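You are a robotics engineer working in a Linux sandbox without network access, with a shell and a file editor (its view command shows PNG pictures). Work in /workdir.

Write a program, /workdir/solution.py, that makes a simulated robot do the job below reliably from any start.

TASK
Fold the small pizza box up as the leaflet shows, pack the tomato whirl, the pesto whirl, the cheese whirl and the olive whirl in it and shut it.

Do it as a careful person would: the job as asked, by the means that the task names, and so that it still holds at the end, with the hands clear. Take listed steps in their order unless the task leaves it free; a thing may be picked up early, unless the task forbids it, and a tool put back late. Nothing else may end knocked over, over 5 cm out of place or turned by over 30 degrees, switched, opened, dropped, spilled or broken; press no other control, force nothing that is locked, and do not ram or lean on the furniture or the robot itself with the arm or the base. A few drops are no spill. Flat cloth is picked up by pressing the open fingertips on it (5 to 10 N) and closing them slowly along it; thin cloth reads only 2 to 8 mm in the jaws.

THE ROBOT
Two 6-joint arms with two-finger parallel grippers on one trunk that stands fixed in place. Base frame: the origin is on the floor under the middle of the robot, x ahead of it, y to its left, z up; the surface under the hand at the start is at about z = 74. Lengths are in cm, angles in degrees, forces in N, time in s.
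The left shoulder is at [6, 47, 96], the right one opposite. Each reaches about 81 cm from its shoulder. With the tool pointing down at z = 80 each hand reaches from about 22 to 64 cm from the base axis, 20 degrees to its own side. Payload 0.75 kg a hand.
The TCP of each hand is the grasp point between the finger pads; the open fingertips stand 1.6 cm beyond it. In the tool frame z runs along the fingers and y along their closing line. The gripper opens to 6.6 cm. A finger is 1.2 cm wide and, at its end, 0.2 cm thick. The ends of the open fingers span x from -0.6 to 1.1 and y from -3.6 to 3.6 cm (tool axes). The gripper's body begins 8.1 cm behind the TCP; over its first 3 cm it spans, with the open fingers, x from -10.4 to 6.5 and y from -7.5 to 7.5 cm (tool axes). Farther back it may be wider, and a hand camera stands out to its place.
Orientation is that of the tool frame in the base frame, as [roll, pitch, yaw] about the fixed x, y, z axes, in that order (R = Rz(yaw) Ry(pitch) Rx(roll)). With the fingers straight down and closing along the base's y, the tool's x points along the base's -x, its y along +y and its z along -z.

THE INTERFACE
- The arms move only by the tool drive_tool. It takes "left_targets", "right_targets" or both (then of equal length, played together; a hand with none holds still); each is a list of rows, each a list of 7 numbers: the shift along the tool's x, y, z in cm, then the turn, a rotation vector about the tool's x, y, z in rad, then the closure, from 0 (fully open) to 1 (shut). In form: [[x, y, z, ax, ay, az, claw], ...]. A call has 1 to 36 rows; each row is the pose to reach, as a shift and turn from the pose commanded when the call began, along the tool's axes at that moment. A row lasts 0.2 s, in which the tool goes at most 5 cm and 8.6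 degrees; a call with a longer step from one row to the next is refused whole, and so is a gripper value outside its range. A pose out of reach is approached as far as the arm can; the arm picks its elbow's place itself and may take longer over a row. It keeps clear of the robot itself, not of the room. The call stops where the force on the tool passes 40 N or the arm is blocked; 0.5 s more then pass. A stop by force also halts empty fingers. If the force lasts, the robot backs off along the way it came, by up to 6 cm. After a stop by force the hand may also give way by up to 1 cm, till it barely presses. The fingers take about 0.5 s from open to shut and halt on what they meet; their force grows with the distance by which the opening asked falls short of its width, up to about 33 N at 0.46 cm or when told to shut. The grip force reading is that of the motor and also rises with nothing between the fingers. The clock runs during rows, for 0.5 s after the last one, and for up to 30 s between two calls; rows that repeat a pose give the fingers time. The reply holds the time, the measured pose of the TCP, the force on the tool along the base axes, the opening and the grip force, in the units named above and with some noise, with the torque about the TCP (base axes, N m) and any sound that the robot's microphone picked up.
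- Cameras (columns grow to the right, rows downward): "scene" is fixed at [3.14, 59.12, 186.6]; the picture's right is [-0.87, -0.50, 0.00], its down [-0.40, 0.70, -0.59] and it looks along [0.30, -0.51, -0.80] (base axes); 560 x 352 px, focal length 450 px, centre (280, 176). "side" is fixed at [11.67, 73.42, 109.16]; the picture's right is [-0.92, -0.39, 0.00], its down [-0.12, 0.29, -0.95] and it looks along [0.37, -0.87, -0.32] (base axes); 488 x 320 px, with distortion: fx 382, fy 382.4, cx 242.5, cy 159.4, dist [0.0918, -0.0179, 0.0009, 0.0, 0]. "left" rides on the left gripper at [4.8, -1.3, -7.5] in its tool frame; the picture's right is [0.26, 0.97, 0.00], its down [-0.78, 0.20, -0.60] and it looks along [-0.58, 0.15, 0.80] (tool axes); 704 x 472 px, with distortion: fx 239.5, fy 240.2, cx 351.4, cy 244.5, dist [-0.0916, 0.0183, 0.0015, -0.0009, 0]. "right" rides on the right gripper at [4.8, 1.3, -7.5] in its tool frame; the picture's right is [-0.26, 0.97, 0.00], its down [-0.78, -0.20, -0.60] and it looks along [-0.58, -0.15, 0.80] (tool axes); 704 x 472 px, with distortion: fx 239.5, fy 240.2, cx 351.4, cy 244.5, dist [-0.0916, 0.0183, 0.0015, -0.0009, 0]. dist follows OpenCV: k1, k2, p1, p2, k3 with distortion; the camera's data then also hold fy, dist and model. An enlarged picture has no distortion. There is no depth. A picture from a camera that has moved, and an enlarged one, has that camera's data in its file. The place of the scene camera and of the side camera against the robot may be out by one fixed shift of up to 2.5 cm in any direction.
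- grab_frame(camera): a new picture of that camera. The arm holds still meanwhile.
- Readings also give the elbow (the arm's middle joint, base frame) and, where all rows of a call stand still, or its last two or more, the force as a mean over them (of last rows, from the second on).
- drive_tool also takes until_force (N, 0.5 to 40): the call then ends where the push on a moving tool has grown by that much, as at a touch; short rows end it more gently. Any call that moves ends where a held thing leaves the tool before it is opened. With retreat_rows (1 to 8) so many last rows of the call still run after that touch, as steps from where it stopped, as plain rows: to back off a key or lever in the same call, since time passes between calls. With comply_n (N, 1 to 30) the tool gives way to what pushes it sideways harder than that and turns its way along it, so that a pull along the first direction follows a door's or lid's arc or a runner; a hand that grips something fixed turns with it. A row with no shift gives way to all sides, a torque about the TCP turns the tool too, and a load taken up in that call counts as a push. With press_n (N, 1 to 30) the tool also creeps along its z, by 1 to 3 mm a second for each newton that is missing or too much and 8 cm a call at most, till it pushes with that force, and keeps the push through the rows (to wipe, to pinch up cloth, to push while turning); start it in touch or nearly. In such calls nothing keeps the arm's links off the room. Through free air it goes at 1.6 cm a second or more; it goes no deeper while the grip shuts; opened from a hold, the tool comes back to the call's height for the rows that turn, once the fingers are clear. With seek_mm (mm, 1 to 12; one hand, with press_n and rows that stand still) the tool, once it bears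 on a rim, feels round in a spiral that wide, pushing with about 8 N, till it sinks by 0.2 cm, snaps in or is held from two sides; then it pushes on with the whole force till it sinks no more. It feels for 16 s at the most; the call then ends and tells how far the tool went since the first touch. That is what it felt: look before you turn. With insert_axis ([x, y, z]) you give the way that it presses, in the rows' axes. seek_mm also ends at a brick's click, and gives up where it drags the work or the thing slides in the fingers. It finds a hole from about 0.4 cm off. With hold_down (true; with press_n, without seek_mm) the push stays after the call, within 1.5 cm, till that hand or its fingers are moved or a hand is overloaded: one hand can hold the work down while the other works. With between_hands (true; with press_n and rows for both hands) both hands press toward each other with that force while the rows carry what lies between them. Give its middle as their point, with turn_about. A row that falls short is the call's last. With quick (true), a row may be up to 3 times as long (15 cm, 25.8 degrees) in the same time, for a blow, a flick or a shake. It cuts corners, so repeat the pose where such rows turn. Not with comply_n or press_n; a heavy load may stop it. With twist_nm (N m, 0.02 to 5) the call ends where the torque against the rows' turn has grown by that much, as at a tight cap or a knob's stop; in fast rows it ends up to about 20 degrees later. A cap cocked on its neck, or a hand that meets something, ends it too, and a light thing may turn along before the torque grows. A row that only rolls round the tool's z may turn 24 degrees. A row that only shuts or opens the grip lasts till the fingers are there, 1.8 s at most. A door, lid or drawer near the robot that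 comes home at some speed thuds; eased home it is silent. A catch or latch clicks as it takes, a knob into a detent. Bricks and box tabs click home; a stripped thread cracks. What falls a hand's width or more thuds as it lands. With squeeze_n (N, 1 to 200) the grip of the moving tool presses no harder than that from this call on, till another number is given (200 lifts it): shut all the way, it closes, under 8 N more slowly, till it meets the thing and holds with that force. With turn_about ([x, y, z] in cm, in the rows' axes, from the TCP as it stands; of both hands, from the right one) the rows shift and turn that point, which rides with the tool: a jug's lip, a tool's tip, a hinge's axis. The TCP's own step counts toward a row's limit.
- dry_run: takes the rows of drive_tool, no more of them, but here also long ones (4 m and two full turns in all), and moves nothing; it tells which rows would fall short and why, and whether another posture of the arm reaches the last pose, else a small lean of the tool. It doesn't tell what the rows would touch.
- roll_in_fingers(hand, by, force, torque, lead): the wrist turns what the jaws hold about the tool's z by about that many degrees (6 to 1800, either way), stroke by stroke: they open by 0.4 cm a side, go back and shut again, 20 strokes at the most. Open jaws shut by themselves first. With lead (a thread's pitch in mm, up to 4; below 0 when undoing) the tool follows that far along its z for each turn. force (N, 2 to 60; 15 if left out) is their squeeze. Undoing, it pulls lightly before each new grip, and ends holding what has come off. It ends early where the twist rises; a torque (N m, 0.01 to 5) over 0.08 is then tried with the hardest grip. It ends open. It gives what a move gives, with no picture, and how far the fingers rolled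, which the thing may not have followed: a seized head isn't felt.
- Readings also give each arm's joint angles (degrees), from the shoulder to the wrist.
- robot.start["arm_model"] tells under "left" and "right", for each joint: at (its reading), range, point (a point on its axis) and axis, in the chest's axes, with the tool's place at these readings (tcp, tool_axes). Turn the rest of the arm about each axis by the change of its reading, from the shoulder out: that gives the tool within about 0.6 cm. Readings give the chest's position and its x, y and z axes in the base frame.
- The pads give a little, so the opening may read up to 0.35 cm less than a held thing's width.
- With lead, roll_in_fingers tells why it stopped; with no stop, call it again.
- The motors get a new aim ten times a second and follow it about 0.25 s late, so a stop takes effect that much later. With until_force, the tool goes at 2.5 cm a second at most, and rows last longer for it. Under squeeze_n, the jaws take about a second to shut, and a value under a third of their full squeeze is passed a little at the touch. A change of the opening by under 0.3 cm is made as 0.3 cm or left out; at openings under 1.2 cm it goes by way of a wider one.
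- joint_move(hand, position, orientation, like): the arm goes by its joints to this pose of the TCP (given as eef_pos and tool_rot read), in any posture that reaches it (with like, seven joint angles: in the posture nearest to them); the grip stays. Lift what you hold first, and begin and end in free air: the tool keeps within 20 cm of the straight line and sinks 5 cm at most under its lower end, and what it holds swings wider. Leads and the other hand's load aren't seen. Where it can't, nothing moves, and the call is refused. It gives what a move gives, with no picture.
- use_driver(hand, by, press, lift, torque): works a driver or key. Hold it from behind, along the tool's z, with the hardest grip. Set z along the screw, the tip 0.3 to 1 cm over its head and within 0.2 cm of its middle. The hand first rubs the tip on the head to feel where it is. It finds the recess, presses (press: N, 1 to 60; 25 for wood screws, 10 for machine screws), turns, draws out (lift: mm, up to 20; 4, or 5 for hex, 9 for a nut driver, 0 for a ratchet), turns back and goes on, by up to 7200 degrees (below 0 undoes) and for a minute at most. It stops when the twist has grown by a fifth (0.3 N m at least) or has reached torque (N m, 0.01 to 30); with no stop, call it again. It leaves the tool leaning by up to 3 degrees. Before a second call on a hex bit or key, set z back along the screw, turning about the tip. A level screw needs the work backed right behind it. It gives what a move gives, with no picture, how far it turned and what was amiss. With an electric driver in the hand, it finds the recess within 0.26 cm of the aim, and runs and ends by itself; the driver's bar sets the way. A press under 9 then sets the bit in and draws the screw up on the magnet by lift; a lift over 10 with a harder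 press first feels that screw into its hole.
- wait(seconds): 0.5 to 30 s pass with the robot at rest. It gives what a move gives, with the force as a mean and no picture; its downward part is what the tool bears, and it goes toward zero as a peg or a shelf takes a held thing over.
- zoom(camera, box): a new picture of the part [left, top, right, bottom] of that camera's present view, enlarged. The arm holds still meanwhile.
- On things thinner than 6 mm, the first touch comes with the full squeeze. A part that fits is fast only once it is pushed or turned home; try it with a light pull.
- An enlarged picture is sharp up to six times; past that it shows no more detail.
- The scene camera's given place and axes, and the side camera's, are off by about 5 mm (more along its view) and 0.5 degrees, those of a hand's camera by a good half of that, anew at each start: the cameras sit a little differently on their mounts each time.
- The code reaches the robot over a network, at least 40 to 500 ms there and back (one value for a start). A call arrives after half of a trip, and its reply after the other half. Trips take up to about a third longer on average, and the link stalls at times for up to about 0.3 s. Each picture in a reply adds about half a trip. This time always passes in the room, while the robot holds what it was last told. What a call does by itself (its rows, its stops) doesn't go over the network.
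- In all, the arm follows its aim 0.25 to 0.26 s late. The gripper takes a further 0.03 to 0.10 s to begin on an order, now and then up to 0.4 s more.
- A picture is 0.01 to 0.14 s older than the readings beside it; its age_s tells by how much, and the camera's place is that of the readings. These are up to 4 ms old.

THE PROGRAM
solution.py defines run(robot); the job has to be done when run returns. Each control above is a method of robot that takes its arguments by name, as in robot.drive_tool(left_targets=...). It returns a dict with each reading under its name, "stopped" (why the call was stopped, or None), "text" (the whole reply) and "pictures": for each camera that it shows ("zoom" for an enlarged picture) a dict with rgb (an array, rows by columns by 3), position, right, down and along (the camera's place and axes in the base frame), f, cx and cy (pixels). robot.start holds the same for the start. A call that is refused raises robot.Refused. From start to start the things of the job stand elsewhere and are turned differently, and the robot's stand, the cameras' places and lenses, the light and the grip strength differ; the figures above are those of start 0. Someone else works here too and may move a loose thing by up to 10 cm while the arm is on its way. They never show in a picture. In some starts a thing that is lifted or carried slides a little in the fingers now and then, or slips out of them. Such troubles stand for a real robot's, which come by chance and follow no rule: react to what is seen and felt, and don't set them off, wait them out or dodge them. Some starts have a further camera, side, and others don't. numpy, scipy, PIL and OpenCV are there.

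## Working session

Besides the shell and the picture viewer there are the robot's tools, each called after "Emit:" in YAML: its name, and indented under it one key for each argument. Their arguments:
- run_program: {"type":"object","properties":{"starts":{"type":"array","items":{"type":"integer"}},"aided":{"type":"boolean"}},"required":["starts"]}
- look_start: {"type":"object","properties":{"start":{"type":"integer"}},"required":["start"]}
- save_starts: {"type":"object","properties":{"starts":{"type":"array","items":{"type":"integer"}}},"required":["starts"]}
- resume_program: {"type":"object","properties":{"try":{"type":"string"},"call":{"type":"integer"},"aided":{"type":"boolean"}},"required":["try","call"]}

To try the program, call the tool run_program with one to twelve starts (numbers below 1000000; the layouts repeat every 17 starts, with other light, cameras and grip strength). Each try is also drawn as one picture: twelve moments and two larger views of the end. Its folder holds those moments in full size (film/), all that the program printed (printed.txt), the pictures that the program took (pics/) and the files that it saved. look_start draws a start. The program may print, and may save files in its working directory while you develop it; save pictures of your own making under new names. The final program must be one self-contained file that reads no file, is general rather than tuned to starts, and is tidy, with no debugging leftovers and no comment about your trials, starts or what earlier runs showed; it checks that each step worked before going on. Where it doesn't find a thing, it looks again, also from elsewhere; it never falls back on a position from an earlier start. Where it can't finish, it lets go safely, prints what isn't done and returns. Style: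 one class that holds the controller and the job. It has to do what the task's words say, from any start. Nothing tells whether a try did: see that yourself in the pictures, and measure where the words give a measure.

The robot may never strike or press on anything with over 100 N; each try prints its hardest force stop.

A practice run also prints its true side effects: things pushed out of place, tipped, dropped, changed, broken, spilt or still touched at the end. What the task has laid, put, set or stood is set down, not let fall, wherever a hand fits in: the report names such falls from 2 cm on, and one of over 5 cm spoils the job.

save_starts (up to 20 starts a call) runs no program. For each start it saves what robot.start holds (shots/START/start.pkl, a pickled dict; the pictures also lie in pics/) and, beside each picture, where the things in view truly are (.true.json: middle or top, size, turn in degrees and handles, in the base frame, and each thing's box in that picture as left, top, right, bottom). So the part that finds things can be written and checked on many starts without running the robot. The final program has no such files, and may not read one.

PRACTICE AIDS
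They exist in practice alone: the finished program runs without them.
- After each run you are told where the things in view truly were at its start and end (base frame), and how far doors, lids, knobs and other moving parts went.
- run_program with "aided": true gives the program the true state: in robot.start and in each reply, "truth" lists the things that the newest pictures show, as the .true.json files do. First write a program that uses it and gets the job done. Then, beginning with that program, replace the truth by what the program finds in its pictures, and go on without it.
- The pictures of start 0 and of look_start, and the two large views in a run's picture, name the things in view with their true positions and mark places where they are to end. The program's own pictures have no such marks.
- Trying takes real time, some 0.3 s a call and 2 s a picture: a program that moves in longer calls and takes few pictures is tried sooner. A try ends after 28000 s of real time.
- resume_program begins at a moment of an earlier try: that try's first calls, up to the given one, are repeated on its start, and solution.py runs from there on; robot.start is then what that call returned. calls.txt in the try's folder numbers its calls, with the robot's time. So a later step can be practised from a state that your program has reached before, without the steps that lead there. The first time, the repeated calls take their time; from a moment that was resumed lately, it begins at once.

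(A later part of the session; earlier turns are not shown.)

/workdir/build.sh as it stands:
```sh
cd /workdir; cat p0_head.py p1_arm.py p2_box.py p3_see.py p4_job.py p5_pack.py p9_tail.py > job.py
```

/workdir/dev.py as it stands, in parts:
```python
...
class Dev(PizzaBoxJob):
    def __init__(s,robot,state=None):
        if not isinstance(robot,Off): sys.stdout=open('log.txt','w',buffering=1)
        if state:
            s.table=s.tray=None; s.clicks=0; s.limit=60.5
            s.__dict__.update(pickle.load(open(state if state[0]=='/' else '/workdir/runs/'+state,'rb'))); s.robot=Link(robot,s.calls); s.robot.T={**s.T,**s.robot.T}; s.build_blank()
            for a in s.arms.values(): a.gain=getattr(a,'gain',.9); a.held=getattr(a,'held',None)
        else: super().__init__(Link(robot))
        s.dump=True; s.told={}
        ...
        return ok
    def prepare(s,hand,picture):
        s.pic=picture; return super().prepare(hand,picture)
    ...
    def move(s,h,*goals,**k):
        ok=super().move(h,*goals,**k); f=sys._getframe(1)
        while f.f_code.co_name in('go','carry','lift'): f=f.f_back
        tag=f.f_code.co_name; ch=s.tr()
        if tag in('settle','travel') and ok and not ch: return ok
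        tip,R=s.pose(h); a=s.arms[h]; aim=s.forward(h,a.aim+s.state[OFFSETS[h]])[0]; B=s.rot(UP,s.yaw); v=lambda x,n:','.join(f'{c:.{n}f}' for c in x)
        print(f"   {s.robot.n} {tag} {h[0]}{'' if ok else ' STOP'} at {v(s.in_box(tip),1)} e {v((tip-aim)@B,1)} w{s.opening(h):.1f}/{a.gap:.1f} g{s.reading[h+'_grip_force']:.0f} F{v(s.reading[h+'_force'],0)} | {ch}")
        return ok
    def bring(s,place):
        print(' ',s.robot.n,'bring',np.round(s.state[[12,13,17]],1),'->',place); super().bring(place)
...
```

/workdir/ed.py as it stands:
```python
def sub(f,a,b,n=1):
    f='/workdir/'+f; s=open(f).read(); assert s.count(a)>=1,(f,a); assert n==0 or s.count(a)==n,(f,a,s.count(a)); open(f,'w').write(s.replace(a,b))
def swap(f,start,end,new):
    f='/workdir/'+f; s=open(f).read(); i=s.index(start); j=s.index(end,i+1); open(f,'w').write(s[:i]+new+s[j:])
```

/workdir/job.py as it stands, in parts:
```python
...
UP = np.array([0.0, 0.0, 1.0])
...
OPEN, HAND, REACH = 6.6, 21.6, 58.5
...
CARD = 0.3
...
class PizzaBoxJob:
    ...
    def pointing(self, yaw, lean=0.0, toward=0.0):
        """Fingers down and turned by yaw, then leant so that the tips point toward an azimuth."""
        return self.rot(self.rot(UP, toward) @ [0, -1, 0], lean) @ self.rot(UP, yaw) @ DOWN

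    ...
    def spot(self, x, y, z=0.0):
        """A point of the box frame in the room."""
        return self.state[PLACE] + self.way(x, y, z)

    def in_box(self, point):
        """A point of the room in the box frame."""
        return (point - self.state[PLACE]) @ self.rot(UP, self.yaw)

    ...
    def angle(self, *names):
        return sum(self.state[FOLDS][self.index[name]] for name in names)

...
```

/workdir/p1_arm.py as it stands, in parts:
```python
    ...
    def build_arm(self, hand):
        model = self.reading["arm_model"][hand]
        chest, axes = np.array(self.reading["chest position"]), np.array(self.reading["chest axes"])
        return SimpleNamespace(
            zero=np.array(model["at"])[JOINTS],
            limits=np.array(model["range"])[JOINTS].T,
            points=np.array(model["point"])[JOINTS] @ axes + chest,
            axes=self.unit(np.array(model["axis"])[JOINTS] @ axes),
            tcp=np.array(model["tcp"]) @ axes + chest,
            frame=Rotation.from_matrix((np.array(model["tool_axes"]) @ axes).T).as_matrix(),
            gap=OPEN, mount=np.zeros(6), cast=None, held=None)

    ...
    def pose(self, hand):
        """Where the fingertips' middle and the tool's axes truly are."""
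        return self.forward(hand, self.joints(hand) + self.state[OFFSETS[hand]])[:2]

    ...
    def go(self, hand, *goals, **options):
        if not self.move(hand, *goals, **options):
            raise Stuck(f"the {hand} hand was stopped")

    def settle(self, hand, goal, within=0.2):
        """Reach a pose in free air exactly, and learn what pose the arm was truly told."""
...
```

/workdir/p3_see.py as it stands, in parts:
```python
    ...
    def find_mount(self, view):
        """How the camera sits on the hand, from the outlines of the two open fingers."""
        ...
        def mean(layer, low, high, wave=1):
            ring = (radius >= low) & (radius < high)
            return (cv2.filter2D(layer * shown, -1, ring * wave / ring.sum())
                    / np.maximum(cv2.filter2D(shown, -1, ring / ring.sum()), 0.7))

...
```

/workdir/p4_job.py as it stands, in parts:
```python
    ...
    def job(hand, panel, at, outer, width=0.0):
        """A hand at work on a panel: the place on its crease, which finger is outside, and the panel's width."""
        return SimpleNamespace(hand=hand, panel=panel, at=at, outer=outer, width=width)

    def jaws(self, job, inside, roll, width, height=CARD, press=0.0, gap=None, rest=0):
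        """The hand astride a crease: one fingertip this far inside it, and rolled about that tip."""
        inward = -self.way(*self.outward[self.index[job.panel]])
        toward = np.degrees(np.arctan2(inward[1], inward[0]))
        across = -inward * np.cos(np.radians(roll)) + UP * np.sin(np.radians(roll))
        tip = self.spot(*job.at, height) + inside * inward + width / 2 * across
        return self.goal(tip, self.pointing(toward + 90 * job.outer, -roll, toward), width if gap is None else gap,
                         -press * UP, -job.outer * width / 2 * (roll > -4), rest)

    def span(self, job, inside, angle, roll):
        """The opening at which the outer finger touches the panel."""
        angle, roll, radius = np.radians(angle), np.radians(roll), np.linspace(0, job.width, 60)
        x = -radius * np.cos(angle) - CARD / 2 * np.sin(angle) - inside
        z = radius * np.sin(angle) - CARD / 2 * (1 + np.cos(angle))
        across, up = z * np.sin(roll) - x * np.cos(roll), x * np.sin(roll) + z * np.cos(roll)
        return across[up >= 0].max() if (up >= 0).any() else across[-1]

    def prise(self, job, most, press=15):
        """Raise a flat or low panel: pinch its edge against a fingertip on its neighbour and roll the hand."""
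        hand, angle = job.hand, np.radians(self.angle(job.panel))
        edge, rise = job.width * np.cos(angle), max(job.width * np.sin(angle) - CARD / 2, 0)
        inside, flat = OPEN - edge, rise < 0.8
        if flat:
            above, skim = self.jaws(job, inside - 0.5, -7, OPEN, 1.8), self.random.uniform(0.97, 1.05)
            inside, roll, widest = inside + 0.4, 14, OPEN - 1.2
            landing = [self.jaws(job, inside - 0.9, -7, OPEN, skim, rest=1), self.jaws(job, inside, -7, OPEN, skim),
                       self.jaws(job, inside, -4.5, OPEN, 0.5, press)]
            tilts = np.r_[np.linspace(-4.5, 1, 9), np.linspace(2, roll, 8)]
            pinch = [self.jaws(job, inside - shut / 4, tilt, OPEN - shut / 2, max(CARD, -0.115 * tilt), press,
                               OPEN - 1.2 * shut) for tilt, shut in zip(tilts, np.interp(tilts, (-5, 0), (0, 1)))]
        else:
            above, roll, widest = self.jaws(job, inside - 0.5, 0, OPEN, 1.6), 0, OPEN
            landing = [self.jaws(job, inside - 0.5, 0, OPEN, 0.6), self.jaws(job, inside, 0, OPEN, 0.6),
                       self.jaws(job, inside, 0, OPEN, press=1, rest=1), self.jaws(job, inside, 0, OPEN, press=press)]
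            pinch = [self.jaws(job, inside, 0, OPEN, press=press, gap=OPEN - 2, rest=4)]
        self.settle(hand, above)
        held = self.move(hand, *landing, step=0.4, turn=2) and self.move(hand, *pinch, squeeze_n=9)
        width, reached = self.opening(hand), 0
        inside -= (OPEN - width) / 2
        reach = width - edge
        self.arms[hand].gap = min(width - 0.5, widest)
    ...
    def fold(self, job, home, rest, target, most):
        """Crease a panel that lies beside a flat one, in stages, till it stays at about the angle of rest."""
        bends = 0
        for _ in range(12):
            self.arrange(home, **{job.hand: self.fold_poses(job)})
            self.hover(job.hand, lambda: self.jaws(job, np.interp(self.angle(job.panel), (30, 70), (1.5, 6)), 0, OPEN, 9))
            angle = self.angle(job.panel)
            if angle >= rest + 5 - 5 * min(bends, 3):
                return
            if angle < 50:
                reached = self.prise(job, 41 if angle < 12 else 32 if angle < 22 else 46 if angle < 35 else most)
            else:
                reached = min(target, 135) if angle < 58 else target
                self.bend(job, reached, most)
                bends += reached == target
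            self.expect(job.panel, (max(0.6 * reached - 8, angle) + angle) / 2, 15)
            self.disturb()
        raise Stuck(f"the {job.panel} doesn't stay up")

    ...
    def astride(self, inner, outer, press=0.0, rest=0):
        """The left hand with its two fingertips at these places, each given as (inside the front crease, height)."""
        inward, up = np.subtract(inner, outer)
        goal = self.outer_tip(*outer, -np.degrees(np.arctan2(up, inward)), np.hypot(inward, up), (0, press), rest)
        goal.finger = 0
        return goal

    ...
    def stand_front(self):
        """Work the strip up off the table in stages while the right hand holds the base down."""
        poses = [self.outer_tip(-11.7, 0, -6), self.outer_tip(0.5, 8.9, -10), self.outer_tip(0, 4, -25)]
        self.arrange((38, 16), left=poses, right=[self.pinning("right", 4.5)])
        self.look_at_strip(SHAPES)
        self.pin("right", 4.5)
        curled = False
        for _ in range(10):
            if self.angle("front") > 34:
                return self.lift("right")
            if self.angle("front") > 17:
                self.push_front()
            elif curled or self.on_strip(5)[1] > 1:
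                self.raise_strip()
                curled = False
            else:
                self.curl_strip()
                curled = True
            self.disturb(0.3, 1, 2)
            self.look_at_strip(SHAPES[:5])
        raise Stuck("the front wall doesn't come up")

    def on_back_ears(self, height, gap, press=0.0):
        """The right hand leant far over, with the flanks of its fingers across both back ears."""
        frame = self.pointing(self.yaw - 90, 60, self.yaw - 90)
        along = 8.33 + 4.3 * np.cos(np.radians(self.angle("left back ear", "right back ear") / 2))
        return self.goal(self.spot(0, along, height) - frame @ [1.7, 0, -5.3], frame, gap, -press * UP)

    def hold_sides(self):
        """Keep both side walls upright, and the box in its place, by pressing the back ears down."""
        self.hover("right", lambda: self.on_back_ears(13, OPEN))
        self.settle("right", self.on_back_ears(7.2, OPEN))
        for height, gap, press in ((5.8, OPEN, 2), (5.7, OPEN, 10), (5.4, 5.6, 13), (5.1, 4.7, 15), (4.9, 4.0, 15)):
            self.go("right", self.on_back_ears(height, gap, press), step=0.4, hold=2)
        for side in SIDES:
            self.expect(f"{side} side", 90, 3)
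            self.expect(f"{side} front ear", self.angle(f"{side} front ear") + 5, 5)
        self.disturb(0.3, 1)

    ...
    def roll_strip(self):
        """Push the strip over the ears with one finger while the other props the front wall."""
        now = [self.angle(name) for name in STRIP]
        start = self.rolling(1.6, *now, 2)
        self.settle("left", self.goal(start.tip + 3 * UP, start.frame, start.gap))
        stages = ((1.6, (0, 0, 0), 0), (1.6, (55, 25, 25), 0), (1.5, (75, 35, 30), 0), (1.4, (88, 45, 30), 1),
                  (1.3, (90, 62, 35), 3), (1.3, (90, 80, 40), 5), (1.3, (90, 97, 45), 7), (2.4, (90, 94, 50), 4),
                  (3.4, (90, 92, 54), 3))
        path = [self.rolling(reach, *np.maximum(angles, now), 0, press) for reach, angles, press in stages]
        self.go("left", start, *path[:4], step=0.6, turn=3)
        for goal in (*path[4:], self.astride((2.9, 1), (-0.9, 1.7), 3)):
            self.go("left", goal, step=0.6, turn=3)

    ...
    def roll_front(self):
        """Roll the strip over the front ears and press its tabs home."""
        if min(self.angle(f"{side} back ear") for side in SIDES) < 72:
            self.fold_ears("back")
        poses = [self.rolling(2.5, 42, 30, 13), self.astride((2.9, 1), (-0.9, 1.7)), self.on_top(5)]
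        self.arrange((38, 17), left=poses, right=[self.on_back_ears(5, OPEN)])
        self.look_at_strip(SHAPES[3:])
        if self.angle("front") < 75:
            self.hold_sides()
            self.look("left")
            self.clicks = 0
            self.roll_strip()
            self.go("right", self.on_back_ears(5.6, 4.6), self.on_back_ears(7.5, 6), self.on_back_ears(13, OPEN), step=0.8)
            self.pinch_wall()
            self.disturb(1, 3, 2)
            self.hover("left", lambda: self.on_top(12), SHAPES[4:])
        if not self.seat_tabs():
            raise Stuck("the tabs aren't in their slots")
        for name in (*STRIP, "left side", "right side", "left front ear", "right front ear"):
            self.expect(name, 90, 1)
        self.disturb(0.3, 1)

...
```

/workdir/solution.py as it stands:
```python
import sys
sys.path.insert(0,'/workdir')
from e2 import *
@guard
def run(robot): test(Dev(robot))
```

```bash
cd /workdir && cat > /tmp/ed1.py <<'EOF'
import sys; sys.path.insert(0,'/workdir')
from ed import *
sub('p1_arm.py','mount=np.zeros(6), cast=None','mount=np.zeros(6), trust=0, cast=None')
sub('dev.py',"a.held=getattr(a,'held',None)","a.held=getattr(a,'held',None); a.trust=getattr(a,'trust',0)")
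sub('dev.py',"    def prepare(s,hand,picture):","""    def find_mount(s,view):
        f=super().find_mount(view)
        if f[0]>s.arms[view.hand].trust: print(' ',s.robot.n,'mount',view.hand,round(f[0],2),f[1])
        return f
    def prepare(s,hand,picture):""")
sub('p4_job.py',"outer=outer, width=width)","outer=outer, width=width, lift=0.0, tilt=0.0)")
sub('p4_job.py',"""        tip = self.spot(*job.at, height) + inside * inward + width / 2 * across
        return self.goal(tip, self.pointing(toward + 90 * job.outer, -roll, toward), width if gap is None else gap,
                         -press * UP, -job.outer * width / 2 * (roll > -4), rest)
""","""        tip = self.spot(*job.at, height + job.lift) + inside * inward + width / 2 * across
        frame = self.pointing(toward + 90 * job.outer, -roll - job.tilt, toward)
        return self.goal(tip, frame, width if gap is None else gap, -press * UP, -job.outer * width / 2 * (roll > -4), rest)

    def feel_level(self, job, inside):
        \"\"\"Touch the table with the outer fingertip and the card with the inner one, to learn how the hand lies.\"\"\"
        job.lift, job.tilt, errors = 0.0, 0.0, []
        self.settle(job.hand, self.jaws(job, inside, -9, OPEN, 1.9))
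        for roll, height, finger in ((-9, 1.03, 1), (4, CARD, -1)):
            touch = self.jaws(job, inside, roll, OPEN, height, 9)
            touch.finger = finger * job.outer * OPEN / 2
            self.go(job.hand, self.jaws(job, inside, roll, OPEN, height + 0.6), touch, step=0.5, hold=1)
            tip, frame = self.pose(job.hand)
            errors.append(self.in_box(tip + touch.finger * frame[:, 1])[2] - CARD * (finger < 0))
        job.lift, job.tilt = np.mean(errors), np.degrees((errors[0] - errors[1]) / OPEN)
""")
sub('p4_job.py',"""        self.settle("left", self.goal(start.tip + 3 * UP, start.frame, start.gap))
""","""        before = start.tip - 2.5 * start.frame[:, 2]
        self.settle("left", self.goal(before + 5 * UP, start.frame, start.gap), 1)
        self.settle("left", self.goal(before, start.frame, start.gap))
""")
sub('p4_job.py',"""        self.go("left", start, *path[:4], step=0.6, turn=3)
        for goal in (*path[4:], self.astride((2.9, 1), (-0.9, 1.7), 3)):
""","""        self.go("left", start, *path[:5], step=0.6, turn=3)
        self.go("right", self.on_back_ears(5.6, 4.6), self.on_back_ears(7.5, 6), self.on_back_ears(13, OPEN), step=0.8)
        for goal in (*path[5:], self.astride((2.9, 1), (-0.9, 1.7), 3)):
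""")
sub('p4_job.py',"""            self.roll_strip()
            self.go("right", self.on_back_ears(5.6, 4.6), self.on_back_ears(7.5, 6), self.on_back_ears(13, OPEN), step=0.8)
""","""            self.roll_strip()
""")
sub('p4_job.py',"""(5.4, 5.6, 13), (5.1, 4.7, 15), (4.9, 4.0, 15)):
            self.go("right", self.on_back_ears(height, gap, press), step=0.4, hold=2)
""","""(5.4, 5.6, 12), (5.1, 4.7, 13), (4.9, 4.0, 13)):
            if not self.move("right", self.on_back_ears(height, gap, press), step=0.4, hold=2):
                self.go("right", self.goal(push=-8 * UP), hold=2)
                break
""")
sub('p4_job.py','if self.angle("front") > 34:','if self.angle("front") > 30:')
print('ok')
EOF
python3 /tmp/ed1.py && sh build.sh && python3 -c "import dev,e2; print('built')"; cat go
```

```text
ok
built
#!/bin/sh
# ./go a b [run/state] : write a dev solution that does steps a..b
cd /workdir; sh build.sh; python3 -c "import dev" || exit 1
cat > solution.py <<E
import sys
sys.path.insert(0,'/workdir')
from dev import *
@guard
def run(robot):
    d=Dev(robot${3:+,'$3.pkl'})
    $4
    d.do($1,$2)
E
[ -n "$3" ] && python3 -c "import pickle;print('call',pickle.load(open('/workdir/runs/$3.pkl','rb'))['calls'])"
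true
```

Emit:
run_program:
  starts: [6,4,5]
  aided: true

```text
start 6: the program ran to its end; ended at 30 s after 20 calls; force stops 0; side effects: none; picture: runs/084_start6/film.png
truly, at the start (base frame, cm): small pizza box middle [41.1, 9.7, 74.1], turned 151.0 degrees; tomato whirl middle [28.7, -32.3, 75.5], turned -98.0 degrees; small pizza box inside top [41.1, 9.5, 74.3], turned 151.0 degrees; pesto whirl middle [27.5, -40.8, 75.5], turned -28.0 degrees; cheese whirl middle [37.2, -33.5, 75.5], turned 42.0 degrees; olive whirl middle [36.0, -42.0, 75.5], turned 112.0 degrees; small baking tray middle [32.4, -37.2, 74.5], turned -98.0 degrees; small pizza box back wall middle [35.7, -0.1, 74.1], turned to -0.0 degrees (shut 90.0, open 0.0); small pizza box right back ear middle [26.4, 5.1, 74.1], turned to 0.0 degrees (shut 90.0, open 0.0); small pizza box right lid wing middle [21.9, -5.1, 74.1], turned to 0.0 degrees (shut 90.0, open 0.0); small pizza box lid middle [30.5, -9.5, 74.1], turned to 0.0 degrees (shut 90.0, open 0.0); small pizza box left lid wing middle [38.8, -14.5, 74.1], turned to 0.0 degrees (shut 90.0, open 0.0); small pizza box left back ear middle [45.1, -5.3, 74.1], turned to 0.0 degrees (shut 90.0, open 0.0); small pizza box right side middle [31.8, 14.9, 74.1], turned to -0.0 degrees (shut 90.0, open 0.0); small pizza box lid flap middle [25.5, -18.4, 74.1], turned to 0.0 degrees (shut 90.0, open 0.0); small pizza box left side middle [50.5, 4.5, 74.1], turned to -0.0 degrees (shut 90.0, open 0.0)
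truly, at the end (base frame, cm): small pizza box middle [44.7, 14.7, 74.1], turned 152.0 degrees; tomato whirl middle [28.7, -32.3, 75.5], turned -98.0 degrees; small pizza box inside top [44.6, 14.5, 74.3], turned 152.0 degrees; pesto whirl middle [27.5, -40.8, 75.5], turned -28.0 degrees; cheese whirl middle [37.2, -33.5, 75.5], turned 42.0 degrees; olive whirl middle [36.0, -42.0, 75.5], turned 112.0 degrees; small pizza box right lid wing middle [25.6, -0.4, 74.2], turned to 0.0 degrees (shut 90.0, open 0.0); small pizza box lid middle [34.3, -4.7, 74.1], turned to -0.0 degrees (shut 90.0, open 0.0); small pizza box right back ear middle [30.0, 9.9, 74.2], turned to 0.1 degrees (shut 90.0, open 0.0); small pizza box lid flap middle [29.4, -13.7, 74.1], turned to 0.0 degrees (shut 90.0, open 0.0); small pizza box back wall middle [39.4, 4.8, 74.2], turned to 0.0 degrees (shut 90.0, open 0.0); small pizza box left lid wing middle [42.7, -9.5, 74.2], turned to 0.0 degrees (shut 90.0, open 0.0); small pizza box right side middle [35.2, 19.7, 74.2], turned to 0.0 degrees (shut 90.0, open 0.0); small pizza box left back ear middle [48.8, -0.3, 74.2], turned to 0.2 degrees (shut 90.0, open 0.0); small pizza box right front ear middle [40.6, 29.6, 74.2], turned to 0.1 degrees (shut 90.0, open 0.0); small pizza box wall top middle [51.4, 27.1, 74.2], turned to -0.0 degrees (shut 90.0, open 0.0)
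truly, parts that move: small pizza box back wall turns from 90 (shut) to 0 (open) degrees: -0 at the start, -0 to -0 on the way, 0 at the end; small pizza box right back ear turns from 90 (shut) to 0 (open) degrees: 0 at the start, 0 to 0.1 on the way, 0.1 at the end; small pizza box right lid wing turns from 90 (shut) to 0 (open) degrees: 0 at the start, 0 to 0 on the way, 0 at the end; small pizza box lid turns from 90 (shut) to 0 (open) degrees: 0 at the start, 0 to 0 on the way, -0 at the end; small pizza box left lid wing turns from 90 (shut) to 0 (open) degrees: 0 at the start, 0 to 0 on the way, 0 at the end; small pizza box left back ear turns from 90 (shut) to 0 (open) degrees: 0 at the start, 0 to 0.2 on the way, 0.2 at the end; small pizza box right side turns from 90 (shut) to 0 (open) degrees: -0 at the start, -0 to -0 on the way, 0 at the end; small pizza box lid flap turns from 90 (shut) to 0 (open) degrees: 0 at the start, 0 to 0 on the way, 0 at the end

start 4: the program ran to its end; ended at 416 s after 265 calls; force stops 1, the hardest at 40 N; side effects: none; picture: runs/084_start4/film.png
truly, at the start (base frame, cm): small pizza box middle [46.3, 12.1, 74.1], turned -178.0 degrees; tomato whirl middle [33.9, -38.1, 75.5], turned -92.0 degrees; small pizza box inside top [46.3, 12.0, 74.3], turned -178.0 degrees; pesto whirl middle [33.6, -46.7, 75.5], turned -22.0 degrees; cheese whirl middle [42.5, -38.4, 75.5], turned 48.0 degrees; olive whirl middle [42.2, -47.0, 75.5], turned 118.0 degrees; small pizza box right back ear middle [35.9, 0.6, 74.1], turned to 0.0 degrees (shut 90.0, open 0.0); small baking tray middle [38.1, -42.5, 74.5], turned -92.0 degrees; small pizza box right lid wing middle [37.3, -10.4, 74.1], turned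 to 0.0 degrees (shut 90.0, open 0.0); small pizza box right side middle [35.6, 11.8, 74.1], turned to -0.0 degrees (shut 90.0, open 0.0); small pizza box back wall middle [46.6, 0.9, 74.1], turned to -0.0 degrees (shut 90.0, open 0.0); small pizza box lid middle [47.0, -9.8, 74.1], turned to 0.0 degrees (shut 90.0, open 0.0); small pizza box lid flap middle [47.3, -20.0, 74.1], turned to 0.0 degrees (shut 90.0, open 0.0); small pizza box right front ear middle [35.2, 23.0, 74.1], turned to -0.0 degrees (shut 90.0, open 0.0); small pizza box left back ear middle [57.3, 1.3, 74.1], turned to 0.0 degrees (shut 90.0, open 0.0); small pizza box left lid wing middle [56.6, -9.8, 74.1], turned to 0.0 degrees (shut 90.0, open 0.0)
truly, at the end (base frame, cm): small pizza box middle [37.2, 16.9, 74.1], turned -173.0 degrees; tomato whirl middle [33.9, -38.1, 75.5], turned -92.0 degrees; small pizza box inside top [37.2, 16.8, 74.3], turned -173.0 degrees; pesto whirl middle [33.6, -46.7, 75.5], turned -22.0 degrees; cheese whirl middle [42.5, -38.4, 75.5], turned 48.0 degrees; olive whirl middle [42.2, -47.0, 75.5], turned 118.0 degrees; small pizza box left side middle [47.8, 18.3, 74.2], turned to 0.2 degrees (shut 90.0, open 0.0); small pizza box left front ear middle [46.4, 29.4, 74.2], turned to 0.1 degrees (shut 90.0, open 0.0); small pizza box left back ear middle [49.2, 7.2, 74.2], turned to 0.3 degrees (shut 90.0, open 0.0); small pizza box front wall middle [35.7, 28.1, 74.2], turned to 0.0 degrees (shut 90.0, open 0.0); small pizza box wall top middle [35.4, 30.9, 74.2], turned to 0.0 degrees (shut 90.0, open 0.0); small pizza box back wall middle [38.6, 5.8, 74.1], turned to -0.0 degrees (shut 90.0, open 0.0); small pizza box inner wall middle [35.0, 33.7, 74.2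], turned to 0.0 degrees (shut 90.0, open 0.0); small pizza box right side middle [26.5, 15.6, 74.2], turned to 0.3 degrees (shut 90.0, open 0.0); small pizza box right front ear middle [25.1, 26.7, 74.2], turned to 0.4 degrees (shut 90.0, open 0.0); small pizza box left lid wing middle [49.6, -3.9, 74.2], turned to 0.3 degrees (shut 90.0, open 0.0)
truly, parts that move: small pizza box right back ear turns from 90 (shut) to 0 (open) degrees: 0 at the start, 0 to 0.3 on the way, 0.3 at the end; small pizza box right lid wing turns from 90 (shut) to 0 (open) degrees: 0 at the start, -0.3 to 9.2 on the way, 0.4 at the end; small pizza box right side turns from 90 (shut) to 0 (open) degrees: -0 at the start, -0.2 to 10.2 on the way, 0.3 at the end; small pizza box back wall turns from 90 (shut) to 0 (open) degrees: -0 at the start, -0.2 to 0.1 on the way, -0 at the end; small pizza box lid turns from 90 (shut) to 0 (open) degrees: 0 at the start, 0 to 0.1 on the way, 0 at the end; small pizza box lid flap turns from 90 (shut) to 0 (open) degrees: 0 at the start, 0 to 0.3 on the way, 0.3 at the end; small pizza box right front ear turns from 90 (shut) to 0 (open) degrees: -0 at the start, -0 to 0.5 on the way, 0.4 at the end; small pizza box left back ear turns from 90 (shut) to 0 (open) degrees: 0 at the start, 0 to 0.3 on the way, 0.3 at the end

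start 5: the program ran to its end; ended at 398 s after 238 calls; force stops 1, the hardest at 40 N; side effects: none; picture: runs/084_start5/film.png
truly, at the start (base frame, cm): small pizza box middle [44.0, 12.7, 74.1], turned 172.0 degrees; tomato whirl middle [37.1, -33.6, 75.5], turned -115.0 degrees; small pizza box inside top [44.0, 12.5, 74.3], turned 172.0 degrees; pesto whirl middle [33.4, -41.4, 75.5], turned -45.0 degrees; cheese whirl middle [44.9, -37.2, 75.5], turned 25.0 degrees; olive whirl middle [41.2, -45.0, 75.5], turned 95.0 degrees; small baking tray middle [39.2, -39.3, 74.5], turned -115.0 degrees; small pizza box right back ear middle [31.9, 3.1, 74.1], turned to 0.0 degrees (shut 90.0, open 0.0); small pizza box right lid wing middle [31.3, -8.0, 74.1], turned to 0.0 degrees (shut 90.0, open 0.0); small pizza box lid flap middle [39.4, -19.2, 74.1], turned to 0.0 degrees (shut 90.0, open 0.0); small pizza box right side middle [33.4, 14.2, 74.1], turned to -0.0 degrees (shut 90.0, open 0.0); small pizza box back wall middle [42.4, 1.6, 74.1], turned to -0.0 degrees (shut 90.0, open 0.0); small pizza box lid middle [40.9, -9.0, 74.1], turned to 0.0 degrees (shut 90.0, open 0.0); small pizza box right front ear middle [35.1, 25.3, 74.1], turned to -0.0 degrees (shut 90.0, open 0.0); small pizza box left back ear middle [53.0, 0.1, 74.1], turned to 0.0 degrees (shut 90.0, open 0.0); small pizza box left lid wing middle [50.4, -10.7, 74.1], turned to 0.0 degrees (shut 90.0, open 0.0)
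truly, at the end (base frame, cm): small pizza box middle [37.9, 16.5, 74.1], turned 175.0 degrees; tomato whirl middle [37.1, -33.6, 75.5], turned -115.0 degrees; small pizza box inside top [37.8, 16.4, 74.3], turned 175.0 degrees; pesto whirl middle [33.4, -41.4, 75.5], turned -45.0 degrees; cheese whirl middle [44.9, -37.2, 75.5], turned 25.0 degrees; olive whirl middle [41.2, -45.0, 75.5], turned 95.0 degrees; small pizza box left side middle [48.5, 15.6, 74.2], turned to 0.1 degrees (shut 90.0, open 0.0); small pizza box left front ear middle [49.6, 26.8, 74.2], turned to 0.1 degrees (shut 90.0, open 0.0); small pizza box left back ear middle [47.5, 4.4, 74.2], turned to 0.3 degrees (shut 90.0, open 0.0); small pizza box front wall middle [38.9, 27.7, 74.2], turned to 0.0 degrees (shut 90.0, open 0.0); small pizza box wall top middle [39.2, 30.6, 74.2], turned to 0.0 degrees (shut 90.0, open 0.0); small pizza box back wall middle [36.8, 5.4, 74.1], turned to 0.0 degrees (shut 90.0, open 0.0); small pizza box inner wall middle [39.4, 33.4, 74.2], turned to 0.0 degrees (shut 90.0, open 0.0); small pizza box right side middle [27.2, 17.5, 74.2], turned to 0.2 degrees (shut 90.0, open 0.0); small pizza box right front ear middle [28.2, 28.7, 74.2], turned to 0.3 degrees (shut 90.0, open 0.0); small pizza box left lid wing middle [45.5, -6.5, 74.2], turned to 1.2 degrees (shut 90.0, open 0.0)
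truly, parts that move: small pizza box right back ear turns from 90 (shut) to 0 (open) degrees: 0 at the start, 0 to 0.4 on the way, 0.4 at the end; small pizza box right lid wing turns from 90 (shut) to 0 (open) degrees: 0 at the start, -0.3 to 10.8 on the way, 0.3 at the end; small pizza box lid flap turns from 90 (shut) to 0 (open) degrees: 0 at the start, 0 to 0.2 on the way, 0.2 at the end; small pizza box right side turns from 90 (shut) to 0 (open) degrees: -0 at the start, -0.2 to 11.8 on the way, 0.2 at the end; small pizza box back wall turns from 90 (shut) to 0 (open) degrees: -0 at the start, -0.2 to 0.1 on the way, 0 at the end; small pizza box lid turns from 90 (shut) to 0 (open) degrees: 0 at the start, 0 to 0.1 on the way, 0 at the end; small pizza box right front ear turns from 90 (shut) to 0 (open) degrees: -0 at the start, -0 to 0.3 on the way, 0.3 at the end; small pizza box left back ear turns from 90 (shut) to 0 (open) degrees: 0 at the start, 0 to 0.4 on the way, 0.3 at the end
```

```bash
cd /workdir && for s in 4 5; do echo start $s; grep -E 'RES|mount|Error|Stuck' runs/084_start$s/log.txt | cut -c1-150; done; tail -22 runs/084_start6/log.txt | cut -c1-200
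```

```text
start 4
  1 mount left 0.88 [ 0.15  0.23  0.22  0.    0.01 -0.06]
  3 mount right 0.83 [-0.1   0.   -0.22 -0.01  0.    0.15]
RES right wing lift 0.16 tilt 0.2
RES right wing d=0 ok=True land x=8.18 z=0.50 w=5.4 ang=0
RES right wing lift 0.12 tilt -0.2
RES right wing d=-1.5 ok=True land x=8.26 z=0.40 w=5.9 ang=9
RES right wing lift 0.13 tilt 0.6
RES right wing d=1.5 ok=True land x=8.16 z=0.44 w=5.5 ang=0
RES right wing lift 0.14 tilt 0.5
RES right wing d=-3 ok=True land x=8.53 z=0.36 w=5.6 ang=8
RES right wing lift 0.16 tilt 0.5
RES right wing d=3 ok=True land x=8.28 z=0.30 w=5.4 ang=0
RES left wing lift 0.02 tilt -0.1
RES left wing d=0 ok=True land x=8.59 z=0.28 w=6.1 ang=11
RES left wing lift -0.03 tilt 1.1
RES left wing d=-1.5 ok=True land x=8.67 z=0.25 w=6.0 ang=10
RES left wing lift 0.04 tilt -0.4
RES left wing d=1.5 ok=True land x=8.54 z=0.20 w=6.4 ang=13
RES left wing lift 0.03 tilt 0.7
RES left wing d=-3 ok=True land x=8.63 z=0.36 w=5.6 ang=7
RES left wing lift 0.04 tilt 0.8
RES left wing d=3 ok=True land x=8.46 z=0.25 w=5.5 ang=0
RES right side lift 0.14 tilt 0.5
RES right side d=0 ok=True land x=9.55 z=0.26 w=6.2 ang=10
RES right side lift 0.07 tilt 0.3
RES right side d=-1.5 ok=True land x=9.69 z=0.34 w=5.8 ang=8
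RES right side lift 0.10 tilt 0.6
RES right side d=1.5 ok=True land x=9.55 z=0.42 w=5.5 ang=0
RES right side lift 0.13 tilt 0.2
RES right side d=-3 ok=False land x=10.50 z=0.38 w=6.6 ang=0
RES right side lift 0.12 tilt 0.2
RES right side d=3 ok=True land x=9.58 z=0.31 w=5.4 ang=0
RES left side lift 0.13 tilt 0.2
RES left side d=0 ok=True land x=9.70 z=0.23 w=6.5 ang=10
RES left side lift 0.15 tilt -0.5
RES left side d=-1.5 ok=True land x=9.87 z=0.42 w=5.8 ang=7
RES left side lift 0.19 tilt 0.7
RES left side d=1.5 ok=True land x=9.51 z=0.14 w=6.4 ang=11
RES left side lift 0.11 tilt -0.4
RES left side d=-3 ok=True land x=9.93 z=0.47 w=5.4 ang=5
RES left side lift 0.17 tilt 0.4
RES left side d=3 ok=True land x=9.31 z=0.13 w=5.3 ang=0
start 5
  1 mount left 0.9 [ 0.03 -0.02 -0.46  0.05  0.04 -0.17]
  3 mount right 0.8 [-0.16 -0.07 -0.19  0.02  0.01 -0.04]
RES right wing lift 0.26 tilt -0.1
RES right wing d=0 ok=True land x=8.27 z=0.25 w=5.9 ang=11
RES right wing lift 0.22 tilt 0.6
RES right wing d=-1.5 ok=True land x=8.59 z=0.35 w=5.9 ang=10
RES right wing lift 0.26 tilt 0.2
RES right wing d=1.5 ok=True land x=8.27 z=0.46 w=5.3 ang=0
RES right wing lift 0.24 tilt 0.3
RES right wing d=-3 ok=True land x=8.81 z=0.45 w=5.5 ang=0
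RES right wing lift 0.23 tilt 0.2
RES right wing d=3 ok=True land x=8.22 z=0.39 w=5.4 ang=0
RES left wing lift 0.18 tilt -0.1
RES left wing d=0 ok=True land x=8.45 z=0.30 w=6.3 ang=11
RES left wing lift 0.17 tilt 0.3
RES left wing d=-1.5 ok=True land x=8.57 z=0.25 w=6.0 ang=9
RES left wing lift 0.15 tilt 1.1
RES left wing d=1.5 ok=True land x=8.38 z=0.11 w=5.5 ang=0
RES left wing lift 0.15 tilt 0.3
RES left wing d=-3 ok=True land x=8.60 z=0.39 w=5.5 ang=1
  113 mount right 0.8 [-0.22 -0.06 -0.14 -0.04  0.    0.05]
RES left wing lift 0.16 tilt 0.1
RES left wing d=3 ok=True land x=8.10 z=0.19 w=5.4 ang=2
RES right side lift 0.07 tilt 0.6
RES right side d=0 ok=True land x=9.67 z=0.21 w=6.2 ang=10
RES right side lift 0.10 tilt 0.6
RES right side d=-1.5 ok=True land x=10.01 z=0.29 w=6.0 ang=9
RES right side lift 0.12 tilt 0.3
RES right side d=1.5 ok=True land x=9.67 z=0.12 w=6.4 ang=12
RES right side lift 0.07 tilt 0.5
RES right side d=-3 ok=False land x=10.31 z=0.50 w=6.6 ang=0
RES right side lift 0.14 tilt 0.4
RES right side d=3 ok=True land x=9.47 z=0.33 w=5.3 ang=0
RES left side lift 0.12 tilt 0.5
RES left side d=0 ok=True land x=9.88 z=0.15 w=6.2 ang=10
RES left side lift 0.10 tilt 0.1
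RES left side d=-1.5 ok=True land x=10.09 z=0.35 w=5.8 ang=7
RES left side lift 0.09 tilt -0.3
RES left side d=1.5 ok=True land x=9.69 z=0.16 w=6.5 ang=11
RES left side lift 0.13 tilt 0.2
RES left side d=-3 ok=True land x=9.91 z=0.35 w=5.6 ang=6
RES left side lift 0.13 tilt 0.5
RES left side d=3 ok=True land x=9.32 z=0.11 w=5.4 ang=0
   12 drag l at 0.2,0.4,8.4 e 0.0,-0.2,0.0 w6.6/6.6 g0 F1,-0,-8 | @=44.7,14.7,152
 14 look l ok 53/93  box 44.3,14.2,152 e(-0.4,-0.5,-0) 
  17 mount right 0.83 [-0.4  -0.14  0.29  0.02  0.02 -0.01]
 17 look r ok 76/132  box 44.2,14.1,152 e(-0.5,-0.6,-0) 
 19 look r ok 72/128  box 44.2,14.0,152 e(-0.5,-0.7,-0) 
   !! 20 ["right hand out of reach, approached as far as the arm can: row 3 (row 3: the arm would meet the robot's body; "]
   20 settle r STOP at 9.4,24.0,4.1 e 0.0,-0.0,2.7 w6.6/6.6 g0 F1,3,5 | 
Traceback (most recent call last):
  File "/workdir/dev.py", line 106, in run
    try: f(robot)
  File "solution.py", line 5, in run
    def run(robot): test(Dev(robot))
  File "/workdir/e2.py", line 22, in test
    s.feel_level(job,OPEN-job.width-0.7); print('RES',job.panel,f'lift {job.lift:.2f} tilt {job.tilt:.1f}')
  File "/workdir/job.py", line 920, in feel_level
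    self.settle(job.hand, self.jaws(job, inside, -9, OPEN, 1.9))
  File "/workdir/job.py", line 296, in settle
    self.go(hand, *goals, self.goal(goal.tip, goal.frame, goal.gap), turn=8)
  File "/workdir/job.py", line 285, in go
    raise Stuck(f"the {hand} hand was stopped")
job.Stuck: the right hand was stopped
```

```bash
cd /workdir && cat > /tmp/ed2.py <<'EOF'
import sys; sys.path.insert(0,'/workdir')
from ed import *
sub('p4_job.py',"lift=0.0, tilt=0.0)","lift=0.0)")
swap('p4_job.py',"        frame = self.pointing(toward + 90 * job.outer, -roll - job.tilt, toward)","    def span(self",'''        return self.goal(tip, self.pointing(toward + 90 * job.outer, -roll, toward), width if gap is None else gap,
                         -press * UP, -job.outer * width / 2 * (roll > -4.5), rest)

    def feel_table(self, job, inside):
        """Touch the table with the outer fingertip, to learn its height more exactly than the camera tells."""
        job.lift = 0.0
        touch = self.jaws(job, inside, -9, OPEN, 1.03, 9)
        touch.finger = job.outer * OPEN / 2
        self.settle(job.hand, self.jaws(job, inside, -9, OPEN, 1.9))
        self.go(job.hand, self.jaws(job, inside, -9, OPEN, 1.6), touch, step=0.5, hold=1)
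        tip, frame = self.pose(job.hand)
        job.lift = self.in_box(tip + touch.finger * frame[:, 1])[2]

''')
swap('p4_job.py',"            above, skim = self.jaws(job, inside - 0.5, -7, OPEN, 1.8)","        else:\n            above, roll, widest",'''            self.feel_table(job, inside - 0.7)
            above, skim = self.jaws(job, inside - 0.5, -8, OPEN, 1.8), self.random.uniform(0.88, 0.98)
            inside, roll, widest = inside + 0.4, 14, OPEN - 1.2
            landing = [self.jaws(job, inside - 0.9, -8, OPEN, skim, rest=1), self.jaws(job, inside, -8, OPEN, skim),
                       self.jaws(job, inside, -5.5, OPEN, 0.56, press)]
            tilts = np.r_[np.linspace(-5.5, 0, 9), np.linspace(1.5, roll, 8)]
            pinch = [self.jaws(job, inside - shut / 4, tilt, OPEN - shut / 2, max(CARD, -0.105 * tilt), press,
                               OPEN - 1.2 * shut) for tilt, shut in zip(tilts, np.interp(tilts, (-6, -1), (0, 1)))]
''')
sub('p4_job.py',"""        bends = 0
        for _ in range(12):""","""        bends = 0
        for _ in range(16):""")
sub('dev.py',"    def bring(s,place):","""    def feel_table(s,job,inside):
        super().feel_table(job,inside); print('     lift',round(job.lift,2))
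    def bring(s,place):""")
print('ok')
EOF
python3 /tmp/ed2.py && ./go 0 99 && cat solution.py && cat ps.py rl fl
```

```text
ok
import sys
sys.path.insert(0,'/workdir')
from dev import *
@guard
def run(robot):
    d=Dev(robot)
    
    d.do(0,99)
import re,glob,sys,collections
rows=collections.defaultdict(list)
for g in sys.argv[1:]:
  for f in sorted(glob.glob(f'runs/{g}*/log.txt')):
    L=[l for l in open(f) if '!!' not in l and ' settle ' not in l]; ang=collections.defaultdict(int)
    for i,l in enumerate(L):
        m=re.match(r'\s+\d+ prise (\w)( STOP)? at (\S+) e (\S+) w(\S+)/6.6 g\S+ F(\S+)',l)
        if m and ' prise ' not in L[i-1]:
            x,y,z=map(float,m[3].split(',')); p='fl' if y>29 else ('r' if x>0 else 'l')+('w' if y>15 else 's')
            if ang[p]<12:
                j=i; mx=0
                while ' prise ' in L[j]:
                    t=re.search(r' '+p+r'=(\S+)',L[j].split('|')[1]); mx=max(mx,int(t[1]) if t else 0); j+=1
                rows[f.split('/')[1][:3]+'/'+f.split('/')[1][9:],p].append((mx,abs(x) if p!='fl' else y,z,m[4],m[6],bool(m[2])))
        if '|' in l:
            for k,v in re.findall(r' ([rl][sw]|fl)=(-?\d+)',l.split('|')[1]): ang[k]=int(v)
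tot=collections.defaultdict(lambda:[0,0,0,0])
for (r,p),v in rows.items():
    tot[p][0]+=sum(a[0]>15 for a in v); tot[p][1]+=len(v); tot[p][2]+=v[0][0]>15; tot[p][3]+=1
    print(r,p,''.join('+' if a[0]>15 else '!' if a[5] else '-' for a in v)[:14].ljust(14),' '.join(f"[{a[1]} z{a[2]} F{a[4]}]" for a in (v[:1]+v[1:][-1:])))
print(dict(tot))
#!/bin/sh
# compact first roll attempt of each start of a run: ./rl RUN
for d in /workdir/runs/$1*/; do echo $d; awk '/== 4/{f=1} /== 5|Trying to roll/{if(f){print; exit}} f' $d/log.txt | python3 -c "
import sys,re
o=[]
for l in sys.stdin:
    if 'click' in l: o.append('CLICK')
    if l.startswith('== 4'): o.append(' '.join(re.findall(r'(?:fr|to|in|rs|ls)=\S+',l))+' >')
    elif l.startswith(('== 5','Trying')): o.append(l.strip()[-28:])
    elif re.match(r'\s+\d+ (roll_strip|pinch_wall|roll_front|seat_tabs)',l):
        a=l.split('|'); w=a[0].split(); o.append(w[1][0]+('!' if 'STOP' in l else '')+'['+' '.join(re.findall(r'(?:fr|to|in)=\S+|tilt\d+',a[1])).replace('=','')+']')
    elif ' look ' in l and 'fr=' in l: o.append('L('+' '.join(re.findall(r'(?:fr|to|in)=(\S+)',l))+')')
print('  ',' '.join(o))"; done
#!/bin/sh
# compact view of a folding step: ./fl RUN_start FROM TO
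awk "/== $2 /{f=1} /== $3 /{if(f){print; exit}} f" /workdir/runs/$1/log.txt | python3 -c "
import sys,re
o=[];last=''
for l in sys.stdin:
    if l.startswith(('==','Trying')): o.append('\n'+l.strip()[:70]+'\n')
    elif ' bring ' in l: o.append('BRING'+l.split('->')[1].strip().replace('  ',' '))
    elif re.match(r'\s+\d+ (prise|bend|let_go)',l):
        a=l.split('|'); w=a[0].split(); t=re.findall(r'(?:[rl][sw]|fl)=(\S+)',a[1])
        if w[1]!=last and w[1]!='let_go': o.append('\n '+w[0]+' '+w[1]+' '+' '.join(re.findall(r'[rl][sw]=|fl=',a[1])))
        last=w[1]; o.append(('=>' if w[1]=='let_go' else '')+('!' if 'STOP' in l else '')+(','.join(t) or '.')+'('+re.search(r' w(\S+?)/',l)[1]+')')
    elif ' look ' in l: o.append('L('+' '.join(re.findall(r'(?:[rl][sw]|fl)=\S+|e\(\S+|FAIL',l))+')'); last=''
print(' '.join(o))"
```

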